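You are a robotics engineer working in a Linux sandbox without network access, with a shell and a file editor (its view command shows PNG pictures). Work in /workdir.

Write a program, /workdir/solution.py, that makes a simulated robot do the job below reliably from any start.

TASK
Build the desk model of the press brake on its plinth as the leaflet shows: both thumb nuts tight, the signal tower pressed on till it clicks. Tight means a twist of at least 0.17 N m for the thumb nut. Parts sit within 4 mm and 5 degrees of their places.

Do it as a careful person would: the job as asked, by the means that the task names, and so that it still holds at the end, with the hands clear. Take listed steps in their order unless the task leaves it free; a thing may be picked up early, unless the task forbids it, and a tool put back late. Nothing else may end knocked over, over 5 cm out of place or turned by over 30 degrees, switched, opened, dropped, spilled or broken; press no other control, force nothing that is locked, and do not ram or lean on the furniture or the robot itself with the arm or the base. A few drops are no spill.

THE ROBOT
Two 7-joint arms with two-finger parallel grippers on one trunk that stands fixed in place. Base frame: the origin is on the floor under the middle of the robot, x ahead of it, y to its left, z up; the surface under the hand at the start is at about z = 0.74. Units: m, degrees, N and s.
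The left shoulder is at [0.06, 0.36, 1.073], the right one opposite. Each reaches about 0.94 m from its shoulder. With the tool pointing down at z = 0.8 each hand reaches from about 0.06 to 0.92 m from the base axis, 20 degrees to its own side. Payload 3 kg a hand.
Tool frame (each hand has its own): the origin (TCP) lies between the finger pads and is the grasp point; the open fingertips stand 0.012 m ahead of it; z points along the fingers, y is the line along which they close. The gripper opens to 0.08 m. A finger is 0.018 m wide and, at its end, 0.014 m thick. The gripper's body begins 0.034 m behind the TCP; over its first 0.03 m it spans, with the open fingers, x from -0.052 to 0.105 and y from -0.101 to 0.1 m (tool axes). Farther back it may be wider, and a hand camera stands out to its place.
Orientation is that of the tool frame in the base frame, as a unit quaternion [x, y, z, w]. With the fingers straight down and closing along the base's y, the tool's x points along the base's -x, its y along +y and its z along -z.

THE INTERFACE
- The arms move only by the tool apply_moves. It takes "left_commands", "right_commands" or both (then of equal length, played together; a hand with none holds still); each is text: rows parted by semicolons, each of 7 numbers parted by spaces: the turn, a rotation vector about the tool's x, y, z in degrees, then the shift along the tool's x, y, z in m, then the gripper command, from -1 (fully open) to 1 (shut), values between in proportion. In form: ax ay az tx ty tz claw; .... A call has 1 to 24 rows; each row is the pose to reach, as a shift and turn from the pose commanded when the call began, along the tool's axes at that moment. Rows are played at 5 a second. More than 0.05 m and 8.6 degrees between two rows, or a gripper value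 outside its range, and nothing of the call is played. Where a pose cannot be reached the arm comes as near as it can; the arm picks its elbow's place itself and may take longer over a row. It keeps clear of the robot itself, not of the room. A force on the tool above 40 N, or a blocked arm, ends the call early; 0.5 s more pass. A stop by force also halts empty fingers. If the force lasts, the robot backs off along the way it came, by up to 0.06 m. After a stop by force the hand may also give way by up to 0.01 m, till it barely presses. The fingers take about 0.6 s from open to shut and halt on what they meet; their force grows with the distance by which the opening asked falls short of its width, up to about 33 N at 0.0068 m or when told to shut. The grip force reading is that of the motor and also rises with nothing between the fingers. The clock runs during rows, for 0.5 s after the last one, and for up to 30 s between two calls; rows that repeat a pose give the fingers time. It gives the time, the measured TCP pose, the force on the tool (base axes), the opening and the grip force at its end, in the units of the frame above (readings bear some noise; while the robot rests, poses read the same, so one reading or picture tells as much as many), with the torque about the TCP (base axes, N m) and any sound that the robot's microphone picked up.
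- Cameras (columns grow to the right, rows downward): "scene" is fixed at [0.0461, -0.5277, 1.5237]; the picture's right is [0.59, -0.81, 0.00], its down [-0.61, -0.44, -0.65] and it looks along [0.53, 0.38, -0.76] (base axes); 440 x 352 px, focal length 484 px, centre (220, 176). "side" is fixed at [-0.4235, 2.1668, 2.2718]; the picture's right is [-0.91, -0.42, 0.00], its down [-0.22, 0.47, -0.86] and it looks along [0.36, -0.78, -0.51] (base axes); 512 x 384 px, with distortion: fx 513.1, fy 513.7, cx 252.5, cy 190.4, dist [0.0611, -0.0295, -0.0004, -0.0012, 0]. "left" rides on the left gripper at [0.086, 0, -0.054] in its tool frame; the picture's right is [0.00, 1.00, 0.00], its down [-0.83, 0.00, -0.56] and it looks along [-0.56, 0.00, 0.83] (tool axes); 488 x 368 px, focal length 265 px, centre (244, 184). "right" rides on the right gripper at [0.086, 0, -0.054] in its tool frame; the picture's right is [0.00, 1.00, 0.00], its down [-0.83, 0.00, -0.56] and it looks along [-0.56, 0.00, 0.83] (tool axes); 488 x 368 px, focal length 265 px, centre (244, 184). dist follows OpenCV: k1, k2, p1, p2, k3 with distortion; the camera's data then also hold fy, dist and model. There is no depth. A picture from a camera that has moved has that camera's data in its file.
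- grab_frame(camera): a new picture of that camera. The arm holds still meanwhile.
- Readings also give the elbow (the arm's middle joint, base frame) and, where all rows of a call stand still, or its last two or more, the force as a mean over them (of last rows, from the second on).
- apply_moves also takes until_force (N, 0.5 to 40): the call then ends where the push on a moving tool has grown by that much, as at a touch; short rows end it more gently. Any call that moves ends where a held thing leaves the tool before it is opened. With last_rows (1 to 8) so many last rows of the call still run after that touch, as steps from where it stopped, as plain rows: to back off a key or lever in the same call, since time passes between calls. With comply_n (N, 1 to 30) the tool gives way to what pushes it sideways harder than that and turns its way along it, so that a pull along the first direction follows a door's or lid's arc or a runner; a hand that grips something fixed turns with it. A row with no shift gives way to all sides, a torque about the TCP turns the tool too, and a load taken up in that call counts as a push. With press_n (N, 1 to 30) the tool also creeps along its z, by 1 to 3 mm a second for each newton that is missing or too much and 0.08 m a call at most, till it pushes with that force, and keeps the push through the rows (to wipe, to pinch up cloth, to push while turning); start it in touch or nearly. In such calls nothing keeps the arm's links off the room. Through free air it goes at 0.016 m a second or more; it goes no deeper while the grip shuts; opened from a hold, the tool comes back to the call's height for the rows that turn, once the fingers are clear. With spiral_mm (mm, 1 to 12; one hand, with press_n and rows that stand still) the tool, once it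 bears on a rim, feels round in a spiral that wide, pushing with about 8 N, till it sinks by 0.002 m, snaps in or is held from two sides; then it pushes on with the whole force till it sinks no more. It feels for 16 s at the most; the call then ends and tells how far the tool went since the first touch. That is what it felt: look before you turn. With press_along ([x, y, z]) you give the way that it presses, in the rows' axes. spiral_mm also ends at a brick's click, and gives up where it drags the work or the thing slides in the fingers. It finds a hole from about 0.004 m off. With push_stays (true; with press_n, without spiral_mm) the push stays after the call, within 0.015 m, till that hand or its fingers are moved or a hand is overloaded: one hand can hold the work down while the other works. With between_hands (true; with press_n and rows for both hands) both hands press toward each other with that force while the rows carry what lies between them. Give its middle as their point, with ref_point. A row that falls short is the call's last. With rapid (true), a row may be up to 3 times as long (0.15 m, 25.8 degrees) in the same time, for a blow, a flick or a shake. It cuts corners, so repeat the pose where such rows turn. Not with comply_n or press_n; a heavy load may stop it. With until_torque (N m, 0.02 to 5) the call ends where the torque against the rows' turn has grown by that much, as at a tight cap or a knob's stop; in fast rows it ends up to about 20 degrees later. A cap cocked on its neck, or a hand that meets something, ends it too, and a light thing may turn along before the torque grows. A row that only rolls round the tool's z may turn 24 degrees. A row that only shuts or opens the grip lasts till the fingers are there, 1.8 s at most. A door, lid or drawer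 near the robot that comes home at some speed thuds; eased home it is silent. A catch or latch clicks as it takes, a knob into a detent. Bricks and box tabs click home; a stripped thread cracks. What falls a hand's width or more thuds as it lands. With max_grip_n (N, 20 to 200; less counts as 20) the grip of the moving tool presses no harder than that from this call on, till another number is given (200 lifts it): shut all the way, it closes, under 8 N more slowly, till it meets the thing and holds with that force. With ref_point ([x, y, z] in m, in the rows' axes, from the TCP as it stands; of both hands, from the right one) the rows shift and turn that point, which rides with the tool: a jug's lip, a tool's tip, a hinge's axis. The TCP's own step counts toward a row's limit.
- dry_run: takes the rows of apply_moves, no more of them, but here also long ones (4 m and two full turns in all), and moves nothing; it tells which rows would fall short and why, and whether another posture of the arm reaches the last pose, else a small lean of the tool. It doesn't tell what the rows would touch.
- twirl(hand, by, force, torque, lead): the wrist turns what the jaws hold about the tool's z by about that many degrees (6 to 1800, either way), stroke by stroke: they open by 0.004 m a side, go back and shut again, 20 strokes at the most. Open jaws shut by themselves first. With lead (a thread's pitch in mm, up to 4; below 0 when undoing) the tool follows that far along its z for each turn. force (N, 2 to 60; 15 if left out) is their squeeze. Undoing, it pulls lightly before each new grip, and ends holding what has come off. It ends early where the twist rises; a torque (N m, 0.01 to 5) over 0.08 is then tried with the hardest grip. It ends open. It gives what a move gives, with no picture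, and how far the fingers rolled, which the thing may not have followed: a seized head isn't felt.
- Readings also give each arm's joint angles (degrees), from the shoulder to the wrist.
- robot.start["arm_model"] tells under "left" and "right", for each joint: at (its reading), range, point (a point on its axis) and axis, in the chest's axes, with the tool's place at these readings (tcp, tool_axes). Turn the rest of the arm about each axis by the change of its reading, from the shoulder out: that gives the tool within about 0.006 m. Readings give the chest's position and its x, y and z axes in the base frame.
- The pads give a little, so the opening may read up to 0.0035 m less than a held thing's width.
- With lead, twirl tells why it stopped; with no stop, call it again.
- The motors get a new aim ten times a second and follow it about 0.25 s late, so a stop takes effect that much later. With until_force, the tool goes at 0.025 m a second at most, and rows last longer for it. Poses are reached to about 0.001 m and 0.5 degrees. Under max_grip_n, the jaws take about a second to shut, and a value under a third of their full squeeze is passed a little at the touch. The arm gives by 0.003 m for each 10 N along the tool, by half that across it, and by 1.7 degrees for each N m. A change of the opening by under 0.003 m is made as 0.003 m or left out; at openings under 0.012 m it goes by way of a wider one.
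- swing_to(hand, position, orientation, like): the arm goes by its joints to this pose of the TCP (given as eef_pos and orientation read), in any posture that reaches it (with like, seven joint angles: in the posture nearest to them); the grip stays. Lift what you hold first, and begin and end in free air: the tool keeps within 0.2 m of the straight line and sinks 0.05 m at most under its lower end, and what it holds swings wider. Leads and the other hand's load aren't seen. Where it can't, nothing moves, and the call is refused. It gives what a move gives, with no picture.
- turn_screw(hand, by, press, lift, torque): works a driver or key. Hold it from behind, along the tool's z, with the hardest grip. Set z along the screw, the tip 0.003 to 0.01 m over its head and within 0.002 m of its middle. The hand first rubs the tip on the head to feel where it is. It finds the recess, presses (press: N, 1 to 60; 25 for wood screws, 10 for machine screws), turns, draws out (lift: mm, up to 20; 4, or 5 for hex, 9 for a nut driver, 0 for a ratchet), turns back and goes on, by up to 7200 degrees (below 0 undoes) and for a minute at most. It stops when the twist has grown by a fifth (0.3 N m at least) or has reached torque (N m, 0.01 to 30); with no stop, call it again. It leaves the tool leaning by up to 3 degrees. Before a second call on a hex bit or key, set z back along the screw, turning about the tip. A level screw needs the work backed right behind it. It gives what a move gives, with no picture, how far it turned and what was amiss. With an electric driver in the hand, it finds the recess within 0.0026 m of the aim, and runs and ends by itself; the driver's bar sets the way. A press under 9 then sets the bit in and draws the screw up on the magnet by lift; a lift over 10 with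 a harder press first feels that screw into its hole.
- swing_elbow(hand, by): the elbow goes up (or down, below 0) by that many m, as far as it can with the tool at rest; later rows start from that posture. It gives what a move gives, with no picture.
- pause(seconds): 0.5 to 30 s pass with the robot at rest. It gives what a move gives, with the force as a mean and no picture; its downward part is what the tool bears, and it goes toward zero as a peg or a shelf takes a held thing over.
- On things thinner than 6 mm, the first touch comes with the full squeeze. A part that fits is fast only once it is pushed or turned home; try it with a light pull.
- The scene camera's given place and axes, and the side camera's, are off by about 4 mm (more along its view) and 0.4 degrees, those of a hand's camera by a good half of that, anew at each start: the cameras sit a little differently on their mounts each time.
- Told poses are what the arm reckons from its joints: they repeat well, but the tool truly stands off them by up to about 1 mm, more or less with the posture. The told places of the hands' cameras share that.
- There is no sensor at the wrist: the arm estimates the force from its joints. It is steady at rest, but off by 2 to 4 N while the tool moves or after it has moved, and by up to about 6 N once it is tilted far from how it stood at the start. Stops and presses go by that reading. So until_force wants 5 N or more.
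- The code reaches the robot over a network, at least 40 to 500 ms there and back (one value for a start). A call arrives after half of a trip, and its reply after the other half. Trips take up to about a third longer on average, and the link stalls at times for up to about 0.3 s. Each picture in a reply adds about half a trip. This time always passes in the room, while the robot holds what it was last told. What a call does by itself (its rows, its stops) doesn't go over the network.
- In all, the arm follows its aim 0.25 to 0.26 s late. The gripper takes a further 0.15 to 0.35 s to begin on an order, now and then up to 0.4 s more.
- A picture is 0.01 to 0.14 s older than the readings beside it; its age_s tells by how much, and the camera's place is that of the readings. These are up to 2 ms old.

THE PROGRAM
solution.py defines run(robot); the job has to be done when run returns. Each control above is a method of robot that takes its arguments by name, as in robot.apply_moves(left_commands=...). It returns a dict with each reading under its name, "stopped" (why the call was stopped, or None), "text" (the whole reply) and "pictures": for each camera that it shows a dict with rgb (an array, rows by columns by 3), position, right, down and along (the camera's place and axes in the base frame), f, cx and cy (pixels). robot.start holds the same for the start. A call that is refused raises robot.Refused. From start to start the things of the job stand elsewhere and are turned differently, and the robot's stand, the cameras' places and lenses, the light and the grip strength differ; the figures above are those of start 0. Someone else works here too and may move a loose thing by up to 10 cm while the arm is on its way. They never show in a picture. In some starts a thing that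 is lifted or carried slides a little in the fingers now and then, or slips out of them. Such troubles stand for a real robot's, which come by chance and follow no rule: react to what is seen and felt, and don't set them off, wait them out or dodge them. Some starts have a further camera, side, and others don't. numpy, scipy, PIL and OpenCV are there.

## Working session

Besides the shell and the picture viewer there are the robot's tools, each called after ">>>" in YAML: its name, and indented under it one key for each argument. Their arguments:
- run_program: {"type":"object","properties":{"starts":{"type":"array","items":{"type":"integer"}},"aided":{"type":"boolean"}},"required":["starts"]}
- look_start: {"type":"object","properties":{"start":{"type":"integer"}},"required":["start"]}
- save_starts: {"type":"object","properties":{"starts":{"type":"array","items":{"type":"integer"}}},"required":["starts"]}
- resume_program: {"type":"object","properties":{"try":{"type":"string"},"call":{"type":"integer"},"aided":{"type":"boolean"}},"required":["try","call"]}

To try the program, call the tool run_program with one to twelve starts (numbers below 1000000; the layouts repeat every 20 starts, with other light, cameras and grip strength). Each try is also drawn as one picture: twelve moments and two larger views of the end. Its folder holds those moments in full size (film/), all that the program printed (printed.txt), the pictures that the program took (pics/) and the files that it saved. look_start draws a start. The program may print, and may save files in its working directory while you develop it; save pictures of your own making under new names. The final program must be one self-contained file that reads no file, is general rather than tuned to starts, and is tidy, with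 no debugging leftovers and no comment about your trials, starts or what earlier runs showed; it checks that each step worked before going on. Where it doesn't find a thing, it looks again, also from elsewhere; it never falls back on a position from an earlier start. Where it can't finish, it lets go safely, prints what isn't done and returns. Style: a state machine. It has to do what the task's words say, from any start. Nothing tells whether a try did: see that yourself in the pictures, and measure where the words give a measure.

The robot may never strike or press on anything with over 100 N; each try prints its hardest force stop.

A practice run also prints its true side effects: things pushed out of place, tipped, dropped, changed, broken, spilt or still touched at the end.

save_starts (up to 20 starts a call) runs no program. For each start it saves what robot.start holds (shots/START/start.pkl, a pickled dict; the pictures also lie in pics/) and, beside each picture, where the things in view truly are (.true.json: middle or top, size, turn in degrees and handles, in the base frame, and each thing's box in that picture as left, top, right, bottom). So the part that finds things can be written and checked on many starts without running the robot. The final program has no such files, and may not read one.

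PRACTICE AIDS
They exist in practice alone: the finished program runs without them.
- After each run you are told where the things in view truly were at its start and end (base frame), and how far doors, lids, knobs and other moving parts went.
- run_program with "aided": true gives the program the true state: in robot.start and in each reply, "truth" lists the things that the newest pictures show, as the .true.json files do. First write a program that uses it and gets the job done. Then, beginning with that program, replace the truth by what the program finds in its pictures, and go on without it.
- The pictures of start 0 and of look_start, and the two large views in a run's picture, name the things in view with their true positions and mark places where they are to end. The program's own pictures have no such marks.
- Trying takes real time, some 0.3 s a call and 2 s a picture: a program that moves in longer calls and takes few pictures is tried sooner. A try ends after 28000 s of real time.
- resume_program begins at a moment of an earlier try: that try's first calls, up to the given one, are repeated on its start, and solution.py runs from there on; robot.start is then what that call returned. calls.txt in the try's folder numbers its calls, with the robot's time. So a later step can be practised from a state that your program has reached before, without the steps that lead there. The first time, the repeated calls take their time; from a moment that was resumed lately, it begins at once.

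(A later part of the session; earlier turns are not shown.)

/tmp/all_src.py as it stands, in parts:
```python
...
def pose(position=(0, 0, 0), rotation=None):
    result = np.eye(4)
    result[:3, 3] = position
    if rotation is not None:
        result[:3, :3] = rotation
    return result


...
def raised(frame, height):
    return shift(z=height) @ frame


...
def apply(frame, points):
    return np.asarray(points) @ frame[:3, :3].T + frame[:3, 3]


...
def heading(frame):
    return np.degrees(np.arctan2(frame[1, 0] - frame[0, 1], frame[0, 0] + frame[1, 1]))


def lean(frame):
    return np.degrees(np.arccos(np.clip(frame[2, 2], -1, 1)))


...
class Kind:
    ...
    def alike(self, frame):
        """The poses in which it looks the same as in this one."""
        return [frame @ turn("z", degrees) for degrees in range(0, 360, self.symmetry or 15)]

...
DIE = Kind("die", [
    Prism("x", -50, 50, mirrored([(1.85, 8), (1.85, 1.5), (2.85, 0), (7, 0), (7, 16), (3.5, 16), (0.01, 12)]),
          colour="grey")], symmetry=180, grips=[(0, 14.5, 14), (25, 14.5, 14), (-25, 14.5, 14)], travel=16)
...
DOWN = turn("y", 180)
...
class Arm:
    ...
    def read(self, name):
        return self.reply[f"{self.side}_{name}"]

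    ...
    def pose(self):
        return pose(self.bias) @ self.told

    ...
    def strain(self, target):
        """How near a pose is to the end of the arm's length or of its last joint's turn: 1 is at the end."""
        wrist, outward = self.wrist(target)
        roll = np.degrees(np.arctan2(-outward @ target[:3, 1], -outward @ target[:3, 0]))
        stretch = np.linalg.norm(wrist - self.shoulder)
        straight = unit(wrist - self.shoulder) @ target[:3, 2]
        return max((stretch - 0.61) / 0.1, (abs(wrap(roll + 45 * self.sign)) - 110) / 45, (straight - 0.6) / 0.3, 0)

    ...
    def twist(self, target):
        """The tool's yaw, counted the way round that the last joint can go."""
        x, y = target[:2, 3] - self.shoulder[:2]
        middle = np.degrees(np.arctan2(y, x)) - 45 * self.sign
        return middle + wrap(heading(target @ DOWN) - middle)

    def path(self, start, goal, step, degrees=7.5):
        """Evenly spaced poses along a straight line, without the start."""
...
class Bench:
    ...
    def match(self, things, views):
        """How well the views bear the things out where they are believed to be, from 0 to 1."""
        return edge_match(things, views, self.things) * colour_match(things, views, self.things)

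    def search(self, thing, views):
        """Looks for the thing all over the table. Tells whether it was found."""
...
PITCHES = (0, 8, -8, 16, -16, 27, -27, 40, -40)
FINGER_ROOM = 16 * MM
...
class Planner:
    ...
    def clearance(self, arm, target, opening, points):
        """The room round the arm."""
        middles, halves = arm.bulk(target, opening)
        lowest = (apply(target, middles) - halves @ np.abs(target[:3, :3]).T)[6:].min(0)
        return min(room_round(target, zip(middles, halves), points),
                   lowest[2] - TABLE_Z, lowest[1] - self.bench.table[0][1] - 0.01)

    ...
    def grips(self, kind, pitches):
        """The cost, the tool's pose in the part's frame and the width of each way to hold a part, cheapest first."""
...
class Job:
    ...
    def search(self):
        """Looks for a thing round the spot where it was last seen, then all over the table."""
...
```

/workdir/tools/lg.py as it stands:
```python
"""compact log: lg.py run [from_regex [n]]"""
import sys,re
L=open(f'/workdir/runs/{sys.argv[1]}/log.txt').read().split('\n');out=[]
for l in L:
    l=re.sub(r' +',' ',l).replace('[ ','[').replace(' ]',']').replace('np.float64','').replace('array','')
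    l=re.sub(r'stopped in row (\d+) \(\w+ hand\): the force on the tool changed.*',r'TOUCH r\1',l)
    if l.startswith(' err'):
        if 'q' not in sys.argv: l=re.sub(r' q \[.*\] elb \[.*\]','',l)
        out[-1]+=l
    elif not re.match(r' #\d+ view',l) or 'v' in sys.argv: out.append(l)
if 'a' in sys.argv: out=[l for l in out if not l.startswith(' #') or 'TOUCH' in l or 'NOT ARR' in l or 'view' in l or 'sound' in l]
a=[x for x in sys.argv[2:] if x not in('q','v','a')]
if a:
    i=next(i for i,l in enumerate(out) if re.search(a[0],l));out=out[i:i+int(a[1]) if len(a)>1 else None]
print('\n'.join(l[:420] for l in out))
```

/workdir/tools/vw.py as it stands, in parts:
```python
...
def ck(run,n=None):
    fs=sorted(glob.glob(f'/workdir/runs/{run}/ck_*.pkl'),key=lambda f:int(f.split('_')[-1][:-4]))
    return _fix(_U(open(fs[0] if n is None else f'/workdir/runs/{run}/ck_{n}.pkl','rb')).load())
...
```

```bash
cd /workdir && for s in 127 128 132 134 138; do echo == $s; python tools/lg.py 017_start$s | grep -B4 "left the tool\|no longer" | sed 's/F \[[^]]*\] Mz [^ ]* //; s/err.*//' | cut -c1-200; done; python tools/lg.py 017_start135 q | grep "leant" | sed 's/.*err//'
```

```text
== 127
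 #420 930s r {'until_force': 10} [495.6 -176.6 758.7] o 63.1 g 0 
 #421 932s r [495.7 -176.4 759.] o 47.8 g 24 
 #422 934s r [496.1 -176.1 804.] o 47.8 g 24 
CARRY top cover @422 t=934 cpu=70
 #423 936s r [495.7 -176.5 889.9] o 4.3 g 0 stopped in row 4 (right hand): the held thing left the tool; the commanded pose is now the measured one 
== 128
 #109 216s l {'until_force': 10} [722.2 263.6 785.4] o 19.2 g 0 
 #110 218s l [722.9 263.6 785.3] o 2.6 g 35 
 #111 220s l [722.3 263.2 829.8] o 2.6 g 35 
CARRY bed @111 t=220 cpu=26
 #112 221s l [718.3 247.3 904.8] o 0.0 g 26 stopped in row 5 (left hand): the held thing left the tool; the commanded pose is now the measured one 
== 132
 align fence post 1 [-0.16 -0.07 0. -0.17 -0.6 -0.] e 0.77 c 0.78 truth-est [1.1 -0.1 -0.01] yaw -0 tilt 0
GRASP fence post @445 t=1053 cpu=69
 #446 1057s r {'until_force': 10} [693.3 -392. 851.9] o 22.4 g 0 
 #447 1059s r [693.3 -392.2 852.] o 4.7 g 44 
 #448 1061s r [692.9 -392.1 897.3] o 0.0 g 31 stopped in row 8 (right hand): the held thing left the tool; the commanded pose is now the measured one 
== 134
 align bed 1 [-0.28 -0.06 0. -0.13 0. -0.] e 0.93 c 0.92 truth-est [-0.33 0.41 -0.5] yaw 0 tilt 0
GRASP bed @112 t=256 cpu=28
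 #113 259s l {'until_force': 10} [622.9 283.2 785.6] o 19.1 g 0 
 #114 260s l [622.7 283.3 785.2] o 2.7 g 29 
 #115 262s l [622.9 283.3 821.4] o 0.0 g 21 stopped in row 7 (left hand): the held thing left the tool; the commanded pose is now the measured one 
--
 #366 840s l {'until_force': 10} [581.9 -153.3 754.7] o 39.9 g 0 
 #367 841s l [581.9 -153.3 754.7] o 22.6 g 29 
 #368 844s l [581.6 -153.2 799.5] o 22.6 g 29 
CARRY thumb nut @368 t=844 cpu=63
 #369 846s l [600.8 -124.8 977.5] o 0.0 g 22 heard: thud stopped in row 8 (left hand): the held thing left the tool; the commanded pose is now the measured one 
== 138
 #216 425s l {'until_force': 10} [686.1 182.4 795.1] o 19.4 g 0 
 #217 426s l [685.9 182. 795.4] o 2.8 g 34 
 #218 429s l [685.2 182.1 840.] o 2.8 g 34 
CARRY ram @218 t=429 cpu=37
 #219 430s l [684.9 182.3 911.9] o 0.0 g 24 stopped in row 3 (left hand): the held thing left the tool; the commanded pose is now the measured one 
--
 #367 699s r {'until_force': 10} [489.3 -20.9 776.9] o 36.2 g 0 
 #368 701s r [489.3 -21.2 776.5] o 20.4 g 34 
 #369 703s r [489.2 -20.8 821.4] o 20.4 g 34 
CARRY drive housing @369 t=703 cpu=56
 #370 705s r [497.2 -28.9 967.] o 0.0 g 24 heard: thud stopped in row 7 (right hand): the held thing left the tool; the commanded pose is now the measured one 
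 [-168.7 317.51 -2.27] q [55 -48 5 162 -20 48 56] elb [-0.05 -0.51 1.34] NOT ARRIVED
 [-158.7 300.01 -1.37] q [50 -51 7 162 -15 49 49] elb [-0.07 -0.5 1.34] NOT ARRIVED
```

```bash
cd /workdir && python tools/lg.py 017_start128 "SEARCH bed" 40 a v | cut -c1-200 | grep -v "view [3-9][0-9]"; python tools/lg.py 017_start139 "INSPECT fence panel" 40 a v | cut -c1-200| head -20;  python tools/lg.py 017_start138 "SEARCH ram" 28 a v | cut -c1-200
```

```text
SEARCH bed @114 t=224 cpu=27
 #116 view 28 left
 #118 view 29 left
 align bed 1 [-1.82 8.43 0. -0. -0. 7.15] e 0.32 c 0.76 truth-est [16.28 -6.78 -120.02] yaw 2 tilt 0
 search bed (([0.69, 0.59, 0.77]), 0, 0, (0.34), 'truth-est [31.08 -330.27 2.5] yaw 77 tilt 0') 0.3s
CHOOSE @118 t=232 cpu=27
APPROACH FIT bed left cost 0.2 pitch 0 grip [0. 0. 27.] @118 t=232 cpu=27
 align bed 1 [-14.54 15.28 0. 0. 0. -0.42] e 0.29 c 0.29 truth-est [48.12 -345.21 2.5] yaw 78 tilt 0
SEARCH bed @120 t=238 cpu=27
 align bed 1 [-18.9 23.91 -0. 0. 0. -1.68] e 0.34 c 0.52 truth-est [60.34 -352.56 2.5] yaw 79 tilt 0
 search bed None 0.4s
 search bed None 0.7s
 search bed None 0.9s
INSPECT fence panel @511 t=1080 cpu=81
 #512 view 101 right
 #513 view 102 left
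 align plinth 16 [-0.19 0.23 0. 0. 0. 0.1] e 0.66 c 0.68 truth-est [0.12 0.02 0.] yaw -0 tilt 0
 align plinth 16 [0.24 -0.65 -0.37 0. 0. -0.03] e 0.72 c 0.82 truth-est [-0.12 0.67 0.37] yaw -0 tilt 0
 align plinth 16 [-0.28 0.51 0.67 0. 0. -0.06] e 0.64 c 0.61 truth-est [0.16 0.16 -0.3] yaw -0 tilt 0
 align fence panel 1 [-0.01 -0.81 -0.61 -0.5 0.06 0.14] e 0.68 c 0.18 truth-est [0.52 0.75 0.02] yaw 1 tilt 0
 align fence panel 1 [-2.65 -1. -7.94 4.1 -6.44 7.96] e 0.39 c 0.50 truth-est [8.6 3.68 6.5] yaw -7 tilt 0
SEARCH fence panel @516 t=1087 cpu=83
 #518 view 103 right
 #520 view 104 right
 align fence panel 1 [3.69 0.52 0. -0. -0. 1.] e 0.45 c 0.66 truth-est [4.97 3.07 6.5] yaw -8 tilt 0
CHOOSE @520 t=1098 cpu=84
FINISH @520 t=1098 cpu=84

SEARCH ram @223 t=435 cpu=38
 #228 view 51 left
 #230 view 52 left
 align ram 1 [-2.07 -23.81 0. 0. -0. -4.35] e 0.37 c 0.30 truth-est [-0.54 24.96 -116.71] yaw 5 tilt 2
 search ram None 0.3s
 #236 view 53 left
 #238 view 54 left
 #240 view 55 left
 #242 view 56 left
 #247 view 57 right
 #249 view 58 right
 #251 view 59 right
 #253 view 60 right
 search ram (([0.7 , 0.23, 0.77]), 82, 0, (0.22), 'truth-est [-44.92 3.14 3.1] yaw 0 tilt 2') 1.3s
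CHOOSE @256 t=484 cpu=40
APPROACH FIT ram left cost 0.5 pitch 0 grip [0. 0. 38.] @256 t=484 cpu=41
 #258 view 61 left
 align ram 1 [-22.29 1.55 0. 0. 0. -0.2] e 0.74 c 0.94 truth-est [-22.63 1.52 3.1] yaw 0 tilt 2
SEARCH ram @258 t=492 cpu=41
 #260 view 62 left
 #262 view 63 left
 align ram 1 [-24.13 -0.27 -0. 0. 0. -2.34] e 0.42 c 0.78 truth-est [-20.92 2.56 3.1] yaw 3 tilt 2
 search ram None 0.6s
 #268 view 64 left
 #270 view 65 left
 #272 view 66 left
 #274 view 67 left
 #277 view 68 right
```

```bash
cd /workdir && cat > tools/ins.py <<'E'
"""how far above the seat each insertion stopped"""
import sys,glob,re,collections
D=collections.defaultdict(list)
for d in sorted(glob.glob(f'/workdir/runs/{sys.argv[1]}*')):
    st=None
    L=open(d+'/log.txt').read().split('\n')
    for i,l in enumerate(L):
        m=re.match(r'([A-Z_]+) (.*) @',l)
        if m: st,name=m[1],m[2]
        if st=='INSERT' and 'until_force' in l:
            z=float(re.search(r'err \[(.*?)\]',L[i+1])[1].split()[2])-1.5;D[name].append('%.1f%s'%(z,'' if 'stopped' in l else '*')+('(%s)'%d.split('start')[-1] if z>2.5 and name!='thumb nut' else ''))
for k,v in D.items():print(k,' '.join(v))
E
python tools/ins.py 017; python tools/lg.py 017_start134 "INSERT signal" 34 | grep -v "align [tp]" | cut -c1-170;  python tools/lg.py 017_start134 "GRASP fence panel" 60 | grep -v "align plinth" | cut -c1-170
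```

```text
back gauge 0.2* 0.9* 0.1* 0.2* 0.5* -0.0 0.2* 0.1* 0.4* 0.0* 0.3* 0.1*
bed -0.1* 0.3 0.5* 0.2* -0.1* 0.6* -0.6* -0.7* -0.4 0.5*
die -0.1* 0.2 0.1* -0.6* -0.4* -0.3* 0.1* 0.1* 0.4*
side frame 0.6* 0.6* 0.2* 0.2* 0.4* -0.3* -0.2* 0.1* 0.2* 0.1* 0.4* 0.1* 0.4* 0.2* 0.1* 0.2* 0.3* 0.5*
ram -2.2* 0.3* -1.4* 0.5* -1.3* 0.4* -1.9* 0.4* -1.4* 0.6 -1.9* 0.6* -0.8* 0.3* -1.8* 0.0* -1.6* 0.4*
tie bar -1.4* 0.4* -1.2* 0.2* -1.3* 0.2* -2.4* -0.3* -1.6* 0.3* -1.4* -0.0* -1.8* -0.4* -1.7* -0.2* -2.0* 0.3*
drive housing -0.7* -1.2* -1.3* -0.8* -0.6* -1.2* 4.5(125) -0.7* -1.5* -0.9* -1.3* 0.6* -0.1* 0.1* -0.6* -0.8* -0.1* -0.6* -0.2* -0.3* -0.5* -1.1*
top cover -0.1* -0.4* -0.3* -0.1* 0.5* 0.0* 0.2* -0.0*
thumb nut 5.7 5.7 5.2 5.3 5.1 5.4 5.1 5.3 4.3 5.7 4.1 5.2 5.8 5.4 5.6 4.2
fence post 0.5* 1.3* 1.4* 0.7* 0.8* 0.3* 1.5* 1.7* 1.5* 0.7* -0.2* 1.2 0.5* -1.5* 1.8* 1.2
signal tower 3.3(120) 7.4(122) 2.4* 7.1(125) 1.7* 6.8(126) 1.9 6.9(127) 2.9(127) 2.4* 8.0(134) 3.2(134) 2.5(139)
fence panel -1.6* -1.7* -0.6* -1.2* -1.2* -0.4* -1.0* -1.2* 0.0* -1.7* -2.0* -0.4* 12.6(134) 14.4(134) -1.3* -1.9* -0.6* -1.3* -1.2* -0.4*
INSERT signal tower @553 t=1273 cpu=85
 #554 1277s r [699.8 -39.7 939.5] F [-1. 0.9 2.7] Mz 0.04 o 13.0 g 29 err [-0.27 0.08 0.04] 
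 #555 1279s r [699.9 -39.9 936.] F [-1. 1.9 3.6] Mz -0.01 o 13.0 g 30 err [-0.17 -0.12 0.54] 
 #556 1281s r {'until_force': 7} [699.9 -39.7 929.5] F [-0.9 2.1 1.8] Mz 0.05 o 13.0 g 29 TOUCH r9 err [-0.17 0.08 9.54] NOT ARRIVED
 #557 1283s r [699.7 -39.8 945.6] F [-1.4 2.2 -1.] Mz 0.05 o 13.0 g 29 err [-0.37 -0.02 0.14] 
AIM signal tower @557 t=1283 cpu=85
 align signal tower 1 [0.13 0.33 -0.22 0.12 -0.03 -0.] e 0.84 c 0.75 
 align signal tower 1 [0.75 0.39 -0.75 0.08 0.2 0.] e 0.85 c 0.76 
 align signal tower 1 [-0.02 0.06 -0.01 0.02 0.14 -0.] e 0.85 c 0.78 
INSERT signal tower @559 t=1283 cpu=87
 #560 1287s r [700.6 -40.4 939.9] F [-1.7 2.8 1.6] Mz 0.08 o 13.0 g 29 err [0.74 -0.31 0.24] 
 #561 1288s r [699.6 -40.2 935.5] F [-1. 2.1 0.7] Mz -0.1 o 13.0 g 29 err [-0.26 -0.11 -0.16] 
 #562 1291s r {'until_force': 7} [699.8 -39.8 924.9] F [-2.3 2.2 1.1] Mz -0.04 o 13.0 g 29 TOUCH r11 err [-0.06 0.29 4.74] NOT ARRIVED
PRESS signal tower @562 t=1291 cpu=87
 #563 1293s r [699.8 -39.8 924.9] F [-2.2 2.4 0.5] Mz -0.04 o 19.9 g 0 err [0. 0. -0.] 
 #564 1294s r [700.1 -40.5 969.5] F [-0.8 2.3 -0.8] Mz 0.07 o 19.9 g 0 err [0.3 -0.7 -0.4] 
 #565 1296s r [700. -40.4 969.5] F [-0.9 2.3 -0.8] Mz 0.08 o 0.0 g 23 err [0.13 -0.42 -0.3] 
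 #566 1297s r [700. -40.1 954.2] F [-1. 3. 1.3] Mz -0.03 o 0.0 g 23 err [-0.16 0.3 0.12] 
 #567 1300s r {'until_force': 6} [700.1 -40.1 943.7] F [-2.1 2.9 1.9] Mz 0.04 o 0.0 g 22 TOUCH r11 err [-0.06 0.3 4.62] NOT ARRIVED
 #568 1304s r {'press_n': 28} [701. -39.7 942.4] F [-9.2 -0.4 27.4] Mz -0.02 o 0.0 g 22 heard: snap err [0.9 0.4 -1.3] 
 #569 1305s r [699.9 -40.6 971.] F [-0.9 3.7 -1.] Mz -0.08 o 0.0 g 22 err [-1.1 -0.9 -16.4] NOT ARRIVED
 #570 1306s r [701.8 -39.7 987.4] F [-2. 1.3 0.] Mz 0.03 o 0.0 g 22 err [0.8 0. 0.] 
 #571 1308s r [701.8 -39.6 987.3] F [-1.9 1.4 0.1] Mz 0.05 o 40.0 g 0 err [0.6 0.1 -0.1] 
INSPECT signal tower @571 t=1308 cpu=87
 #574 1312s l [439.5 390.8 1109.9] F [1.6 0.7 1.7] Mz -0.04 o 80.0 g 0 err [-0.84 0.39 0.25] 
 #575 1313s l {'by': 0.1} [439.5 390.8 1109.9] F [1.6 0.7 1.8] Mz -0.03 o 80.0 g 0 left hand out of reach, approached as far as the arm can: row 1
 #576 1314s l [439.5 390.7 1109.9] F [1.5 0.7 1.7] Mz -0.04 o 80.0 g 0 err [-0.63 0.2 0.19] 
GRASP fence panel @578 t=1320 cpu=89
 #579 1323s r {'until_force': 10} [757. -291.3 827.5] F [-0.9 1.7 0.9] Mz -0.11 o 31.9 g 0 err [0.91 0.56 -0.11] 
 #580 1325s r [757. -291.3 827.5] F [-0.9 1.6 1.1] Mz -0.09 o 15.0 g 29 err [0.69 0.42 -0.08] 
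 #581 1327s r [756.3 -291.4 872.] F [-0.4 2.2 0.3] Mz -0.1 o 15.0 g 29 err [-0.19 0.21 -0.56] 
CARRY fence panel @581 t=1327 cpu=89
 #582 1333s r [649.6 64.9 959.7] F [0.5 1.5 0.9] Mz 0.03 o 15.0 g 29 err [-0.36 -0.74 1.47] 
 #583 1334s r [649.3 64.9 959.2] F [0. 1.8 0.3] Mz 0.04 o 15.0 g 29 err [-0.66 -0.74 0.97] 
 #584 1340s l [758.4 184. 1007.2] F [1.2 1.6 0.1] Mz 0.05 o 80.0 g 0 err [-0.09 0.69 -0.03] 
AIM fence panel @584 t=1340 cpu=90
 align fence post 1 [0.08 -0.25 -0. 0.08 0.02 0.] e 0.79 c 0.93 truth-est [0.35 0.1 1.1] yaw 0 tilt 0
 align fence post 1 [0.04 0.01 -0. 0.07 -0.13 0.] e 0.80 c 0.91 truth-est [-0.25 0.95 1.1] yaw 0 tilt 0
 align fence panel 1 [0.94 -0.05 -0.18 0.18 -0.03 0.18] e 0.81 c 0.70 truth-est [0.22 0.34 0.44] yaw -0 tilt 1
 align fence panel 1 [1.22 -0.19 -0.28 0.09 -0.04 0.28] e 0.82 c 0.70 truth-est [-0.05 0.42 0.54] yaw -0 tilt 1
 align fence panel 1 [-0. 0.03 -0. 0.04 0. 0.01] e 0.82 c 0.70 truth-est [-0.05 0.42 0.54] yaw -0 tilt 1
INSERT fence panel @586 t=1340 cpu=92
 #587 1344s r [649.6 66. 941.8] F [-1.7 3. 1.5] Mz -0.11 o 15.0 g 29 err [0.32 -0.06 -0.11] 
 #588 1346s r [649.1 66.3 938.8] F [0.3 2.9 1.7] Mz -0.18 o 15.0 g 29 err [-0.18 0.24 0.89] 
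 #589 1350s r {'until_force': 7} [649.6 66.5 916.3] F [0. 1.5 0.4] Mz -0.01 o 14.9 g 29 TOUCH r20 err [0.35 0.41 14.06] NOT ARRIVED
 #590 1353s r [648.7 65.2 947.9] F [-2.4 1.5 -0.1] Mz 0.0 o 14.9 g 29 err [-0.58 -0.86 -0.01] 
AIM fence panel @590 t=1353 cpu=92
 align fence post 1 [0.07 -0.24 -0. 0.08 0.05 0.] e 0.78 c 0.97 truth-est [0.78 0. 1.01] yaw 0 tilt 0
 align fence post 1 [0. 0.02 -0. 0.02 -0.19 -0.] e 0.80 c 0.91 truth-est [-0.12 1.39 1.01] yaw 0 tilt 0
 align fence panel 1 [0.3 -0.31 0.37 -0.18 -0.09 0.22] e 0.59 c 0.69 truth-est [2.62 0.53 3.38] yaw 2 tilt 5
 align fence panel 1 [6.8 -0.15 4.12 -0.78 -5.55 1.58] e 0.80 c 0.71 truth-est [-0.29 0.06 -0.16] yaw 0 tilt 5
 align fence panel 1 [0.03 0.03 -0.01 0.04 -0. 0.03] e 0.80 c 0.65 truth-est [-0.31 0.05 -0.16] yaw 0 tilt 5
INSERT fence panel @592 t=1353 cpu=94
 #593 1357s r [649.6 66. 942.4] F [-2.1 2.1 1.1] Mz 0.12 o 14.9 g 29 err [-0.3 -0.09 0.25] 
 #594 1358s r [649.5 65.9 938.4] F [-1.8 2.3 1.6] Mz -0.01 o 14.9 g 29 err [-0.4 -0.19 0.25] 
 #595 1363s r {'until_force': 7} [649.9 66.5 918.3] F [-1.1 -0.4 0.] Mz -0.07 o 14.9 g 28 TOUCH r18 err [0.06 0.44 15.9] NOT ARRIVED
 #596 1365s r [649.9 65.5 948.4] F [-0.1 1.6 -1.3] Mz 0.08 o 14.9 g 29 err [0. -0.59 0.25] 
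AIM fence panel @596 t=1365 cpu=94
 align fence post 1 [0.01 -0.2 0. 0.09 -0.01 -0.] e 0.78 c 0.93 truth-est [0.49 -0.1 0.89] yaw 0 tilt 0
 align fence post 1 [-0. -0.03 0. 0.07 -0.15 -0.] e 0.80 c 0.90 truth-est [-0.04 1.05 0.89] yaw 0 tilt 0
 align fence panel 1 [0.15 0.64 0.19 0.16 0.04 0.3] e 0.57 c 0.71 truth-est [2.35 0.23 3.07] yaw 1 tilt 5
 align fence panel 1 [6.45 0.34 3.82 -0.72 -5.23 1.48] e 0.77 c 0.65 truth-est [-0.49 0.01 -0.35] yaw -0 tilt 5
 align fence panel 1 [-0.03 0.11 -0.03 0.08 0.04 0.01] e 0.78 c 0.66 truth-est [-0.49 -0.05 -0.32] yaw -0 tilt 5
INSERT fence panel @598 t=1365 cpu=96
 #599 1369s r [652.1 64.7 942.4] F [-0.5 2.1 0.8] Mz -0.01 o 14.9 g 29 err [-0.06 -1.23 0.04] 
 #600 1371s r [652.8 65.6 938.7] F [-0.6 2.2 1.3] Mz 0.01 o 14.9 g 29 err [0.64 -0.33 0.34] 
 #601 1376s r {'until_force': 7} [652.1 65.9 902.8] F [0.3 2.3 1.4] Mz -0.04 o 14.9 g 29 err [-0.15 0.02 0.18] 
 #602 1382s r {'until_force': 7} [652.2 65.8 866.4] F [-0.4 1.6 2.] Mz 0.06 o 14.9 g 29 err [0.01 -0.12 -0.39] 
 #603 1384s r {'until_force': 7} [652.2 65.6 852.8] F [-0.8 1.5 4.] Mz -0.01 o 14.9 g 29 err [0.04 -0.33 0.94] 
RELEASE fence panel @603 t=1384 cpu=97
 #604 1386s r [652.2 65.8 851.7] F [-1. 1.5 2.6] Mz 0.07 o 21.9 g 0 err [0.03 -0.05 -0.4] 
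 #605 1388s r [652. 66. 896.8] F [-1.7 2.4 -1.2] Mz -0.09 o 21.9 g 0 err [-0.18 0.16 -0.2] 
INSPECT fence panel @605 t=1388 cpu=97
 #608 1394s l [439.2 389.4 1109.4] F [2.3 0.8 -0.1] Mz -0.04 o 80.0 g 0 err [-1.14 -1.01 -0.25] 
 #609 1395s l {'by': 0.1} [439.2 389.4 1109.4] F [2.3 0.8 -0.1] Mz -0.07 o 80.0 g 0 left hand out of reach, approached as far as the arm can: row 1
 #610 1396s l [439.2 389.4 1109.4] F [2.3 0.8 -0.1] Mz -0.06 o 80.0 g 0 err [-0.86 -0.75 -0.18] 
```

```bash
cd /workdir && grep -h "until_torque" runs/017*/log.txt | sed 's/  */ /g; s/(right hand).*//; s/(left hand).*//; s/\[[^]]*\] F//' | cut -c1-130; cat > /tmp/t.py <<'E'
import sys;sys.path[:0]=['/workdir/tools']
from vw import *
fs=sorted(glob.glob('runs/017_start135/ck_*'),key=lambda f:int(f.split('_')[-1][:-4]));j=ck('017_start135',int(fs[-1].split('_')[-1][:-4]));B=j.bench;P=j.planner;d=B.parts[2]
print(d.pose[:3,3],heading(d.pose),apply(inverse(B.leaflet.pose),d.cloud)[:,1].max(),apply(inverse(B.leaflet.pose),d.middle))
o=[]
for c,g,w in P.grips(DIE,PITCHES):
    for arm in j.arms:
        for e in DIE.alike(d.pose):
            T=e@g;r=min((round(1e3*min(P.clearance(arm,raised(T,h),w+FINGER_ROOM,t.cloud) for h in(0,.025)),1),t.kind.name) for t in B.things if t is not d)
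            if arm.strain(T)<1:o.append((r,arm.side,round(lean(g@DOWN)),g[0,3],round(arm.twist(T))))
print(*sorted(o)[::-1][:6],sep='\n')
E
python /tmp/t.py
```

```text
 #373 855s r {'until_torque': 0.3}  [-0.9 -0.3 -0.5] Mz -0.03 o 22.8 g 24 stopped in row 11 
 #449 1041s r {'until_torque': 0.3}  [ 1.9 -0.4 -2. ] Mz 0.19 o 23.2 g 24
 #453 1047s r {'until_torque': 0.2}  [-0.4 -1. -1.6] Mz 0.01 o 23.2 g 24 stopped in row 2 
 #363 751s l {'until_torque': 0.3}  [ 0.4 1.2 -0.2] Mz -0.09 o 22.8 g 32 stopped in row 18 
 #429 905s r {'until_torque': 0.3}  [-0.1 0.4 -0.9] Mz -0.08 o 22.8 g 32 stopped in row 11 
 #421 858s l {'until_torque': 0.3}  [ 1.2 0.2 -1.2] Mz -0.19 o 22.6 g 27 stopped in row 14 
 #489 1011s r {'until_torque': 0.3}  [1.2 1.2 0.1] Mz -0.08 o 22.8 g 27 stopped in row 5 
 #364 840s r {'until_torque': 0.3}  [-0.8 -1. 0.9] Mz 0.18 o 22.9 g 22 stopped in row 5 
 #432 1001s r {'until_torque': 0.3}  [-1. -0.1 1. ] Mz 0.08 o 22.8 g 22 stopped in row 16 
 #507 1135s l {'until_torque': 0.3}  [ 3. -0.8 0.2] Mz -0.19 o 23.1 g 24 stopped in row 14 
 #567 1277s l {'until_torque': 0.3}  [ 0.1 -0.7 0.3] Mz -0.19 o 22.8 g 24 stopped in row 4 
 #364 854s r {'until_torque': 0.3}  [ 0.2 -2. 0.5] Mz 0.04 o 22.6 g 44 stopped in row 7 
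 #434 1023s l {'until_torque': 0.3}  [ 0.4 -0.8 -0.3] Mz -0.12 o 22.6 g 44 stopped in row 8 
 #433 996s r {'until_torque': 0.3}  [0. 1.9 2. ] Mz -0.07 o 23.1 g 29 stopped in row 4 
 #497 1145s r {'until_torque': 0.3}  [-0.7 2.7 1.2] Mz -0.04 o 23.2 g 28 stopped in row 3 
 #354 734s r {'until_torque': 0.3}  [-1.4 -0.1 0.7] Mz -0.06 o 22.4 g 44 stopped in row 3 
 #416 872s r {'until_torque': 0.3}  [ 0.2 -1.3 0.4] Mz -0.03 o 23.1 g 44 stopped in row 3 
[0.78 0.08 0.74] 99.80474551496654 -0.050947390660615155 [-0.15 -0.06  0.01]
((np.float64(0.0), 'leaflet'), 'left', 40, np.float64(0.025), 100)
((np.float64(0.0), 'leaflet'), 'left', 27, np.float64(0.025), 100)
((np.float64(0.0), 'leaflet'), 'left', 27, np.float64(0.0), 100)
((np.float64(0.0), 'leaflet'), 'left', 16, np.float64(0.025), -80)
((np.float64(0.0), 'leaflet'), 'left', 16, np.float64(0.0), -80)
((np.float64(0.0), 'leaflet'), 'left', 16, np.float64(-0.025), -80)
```

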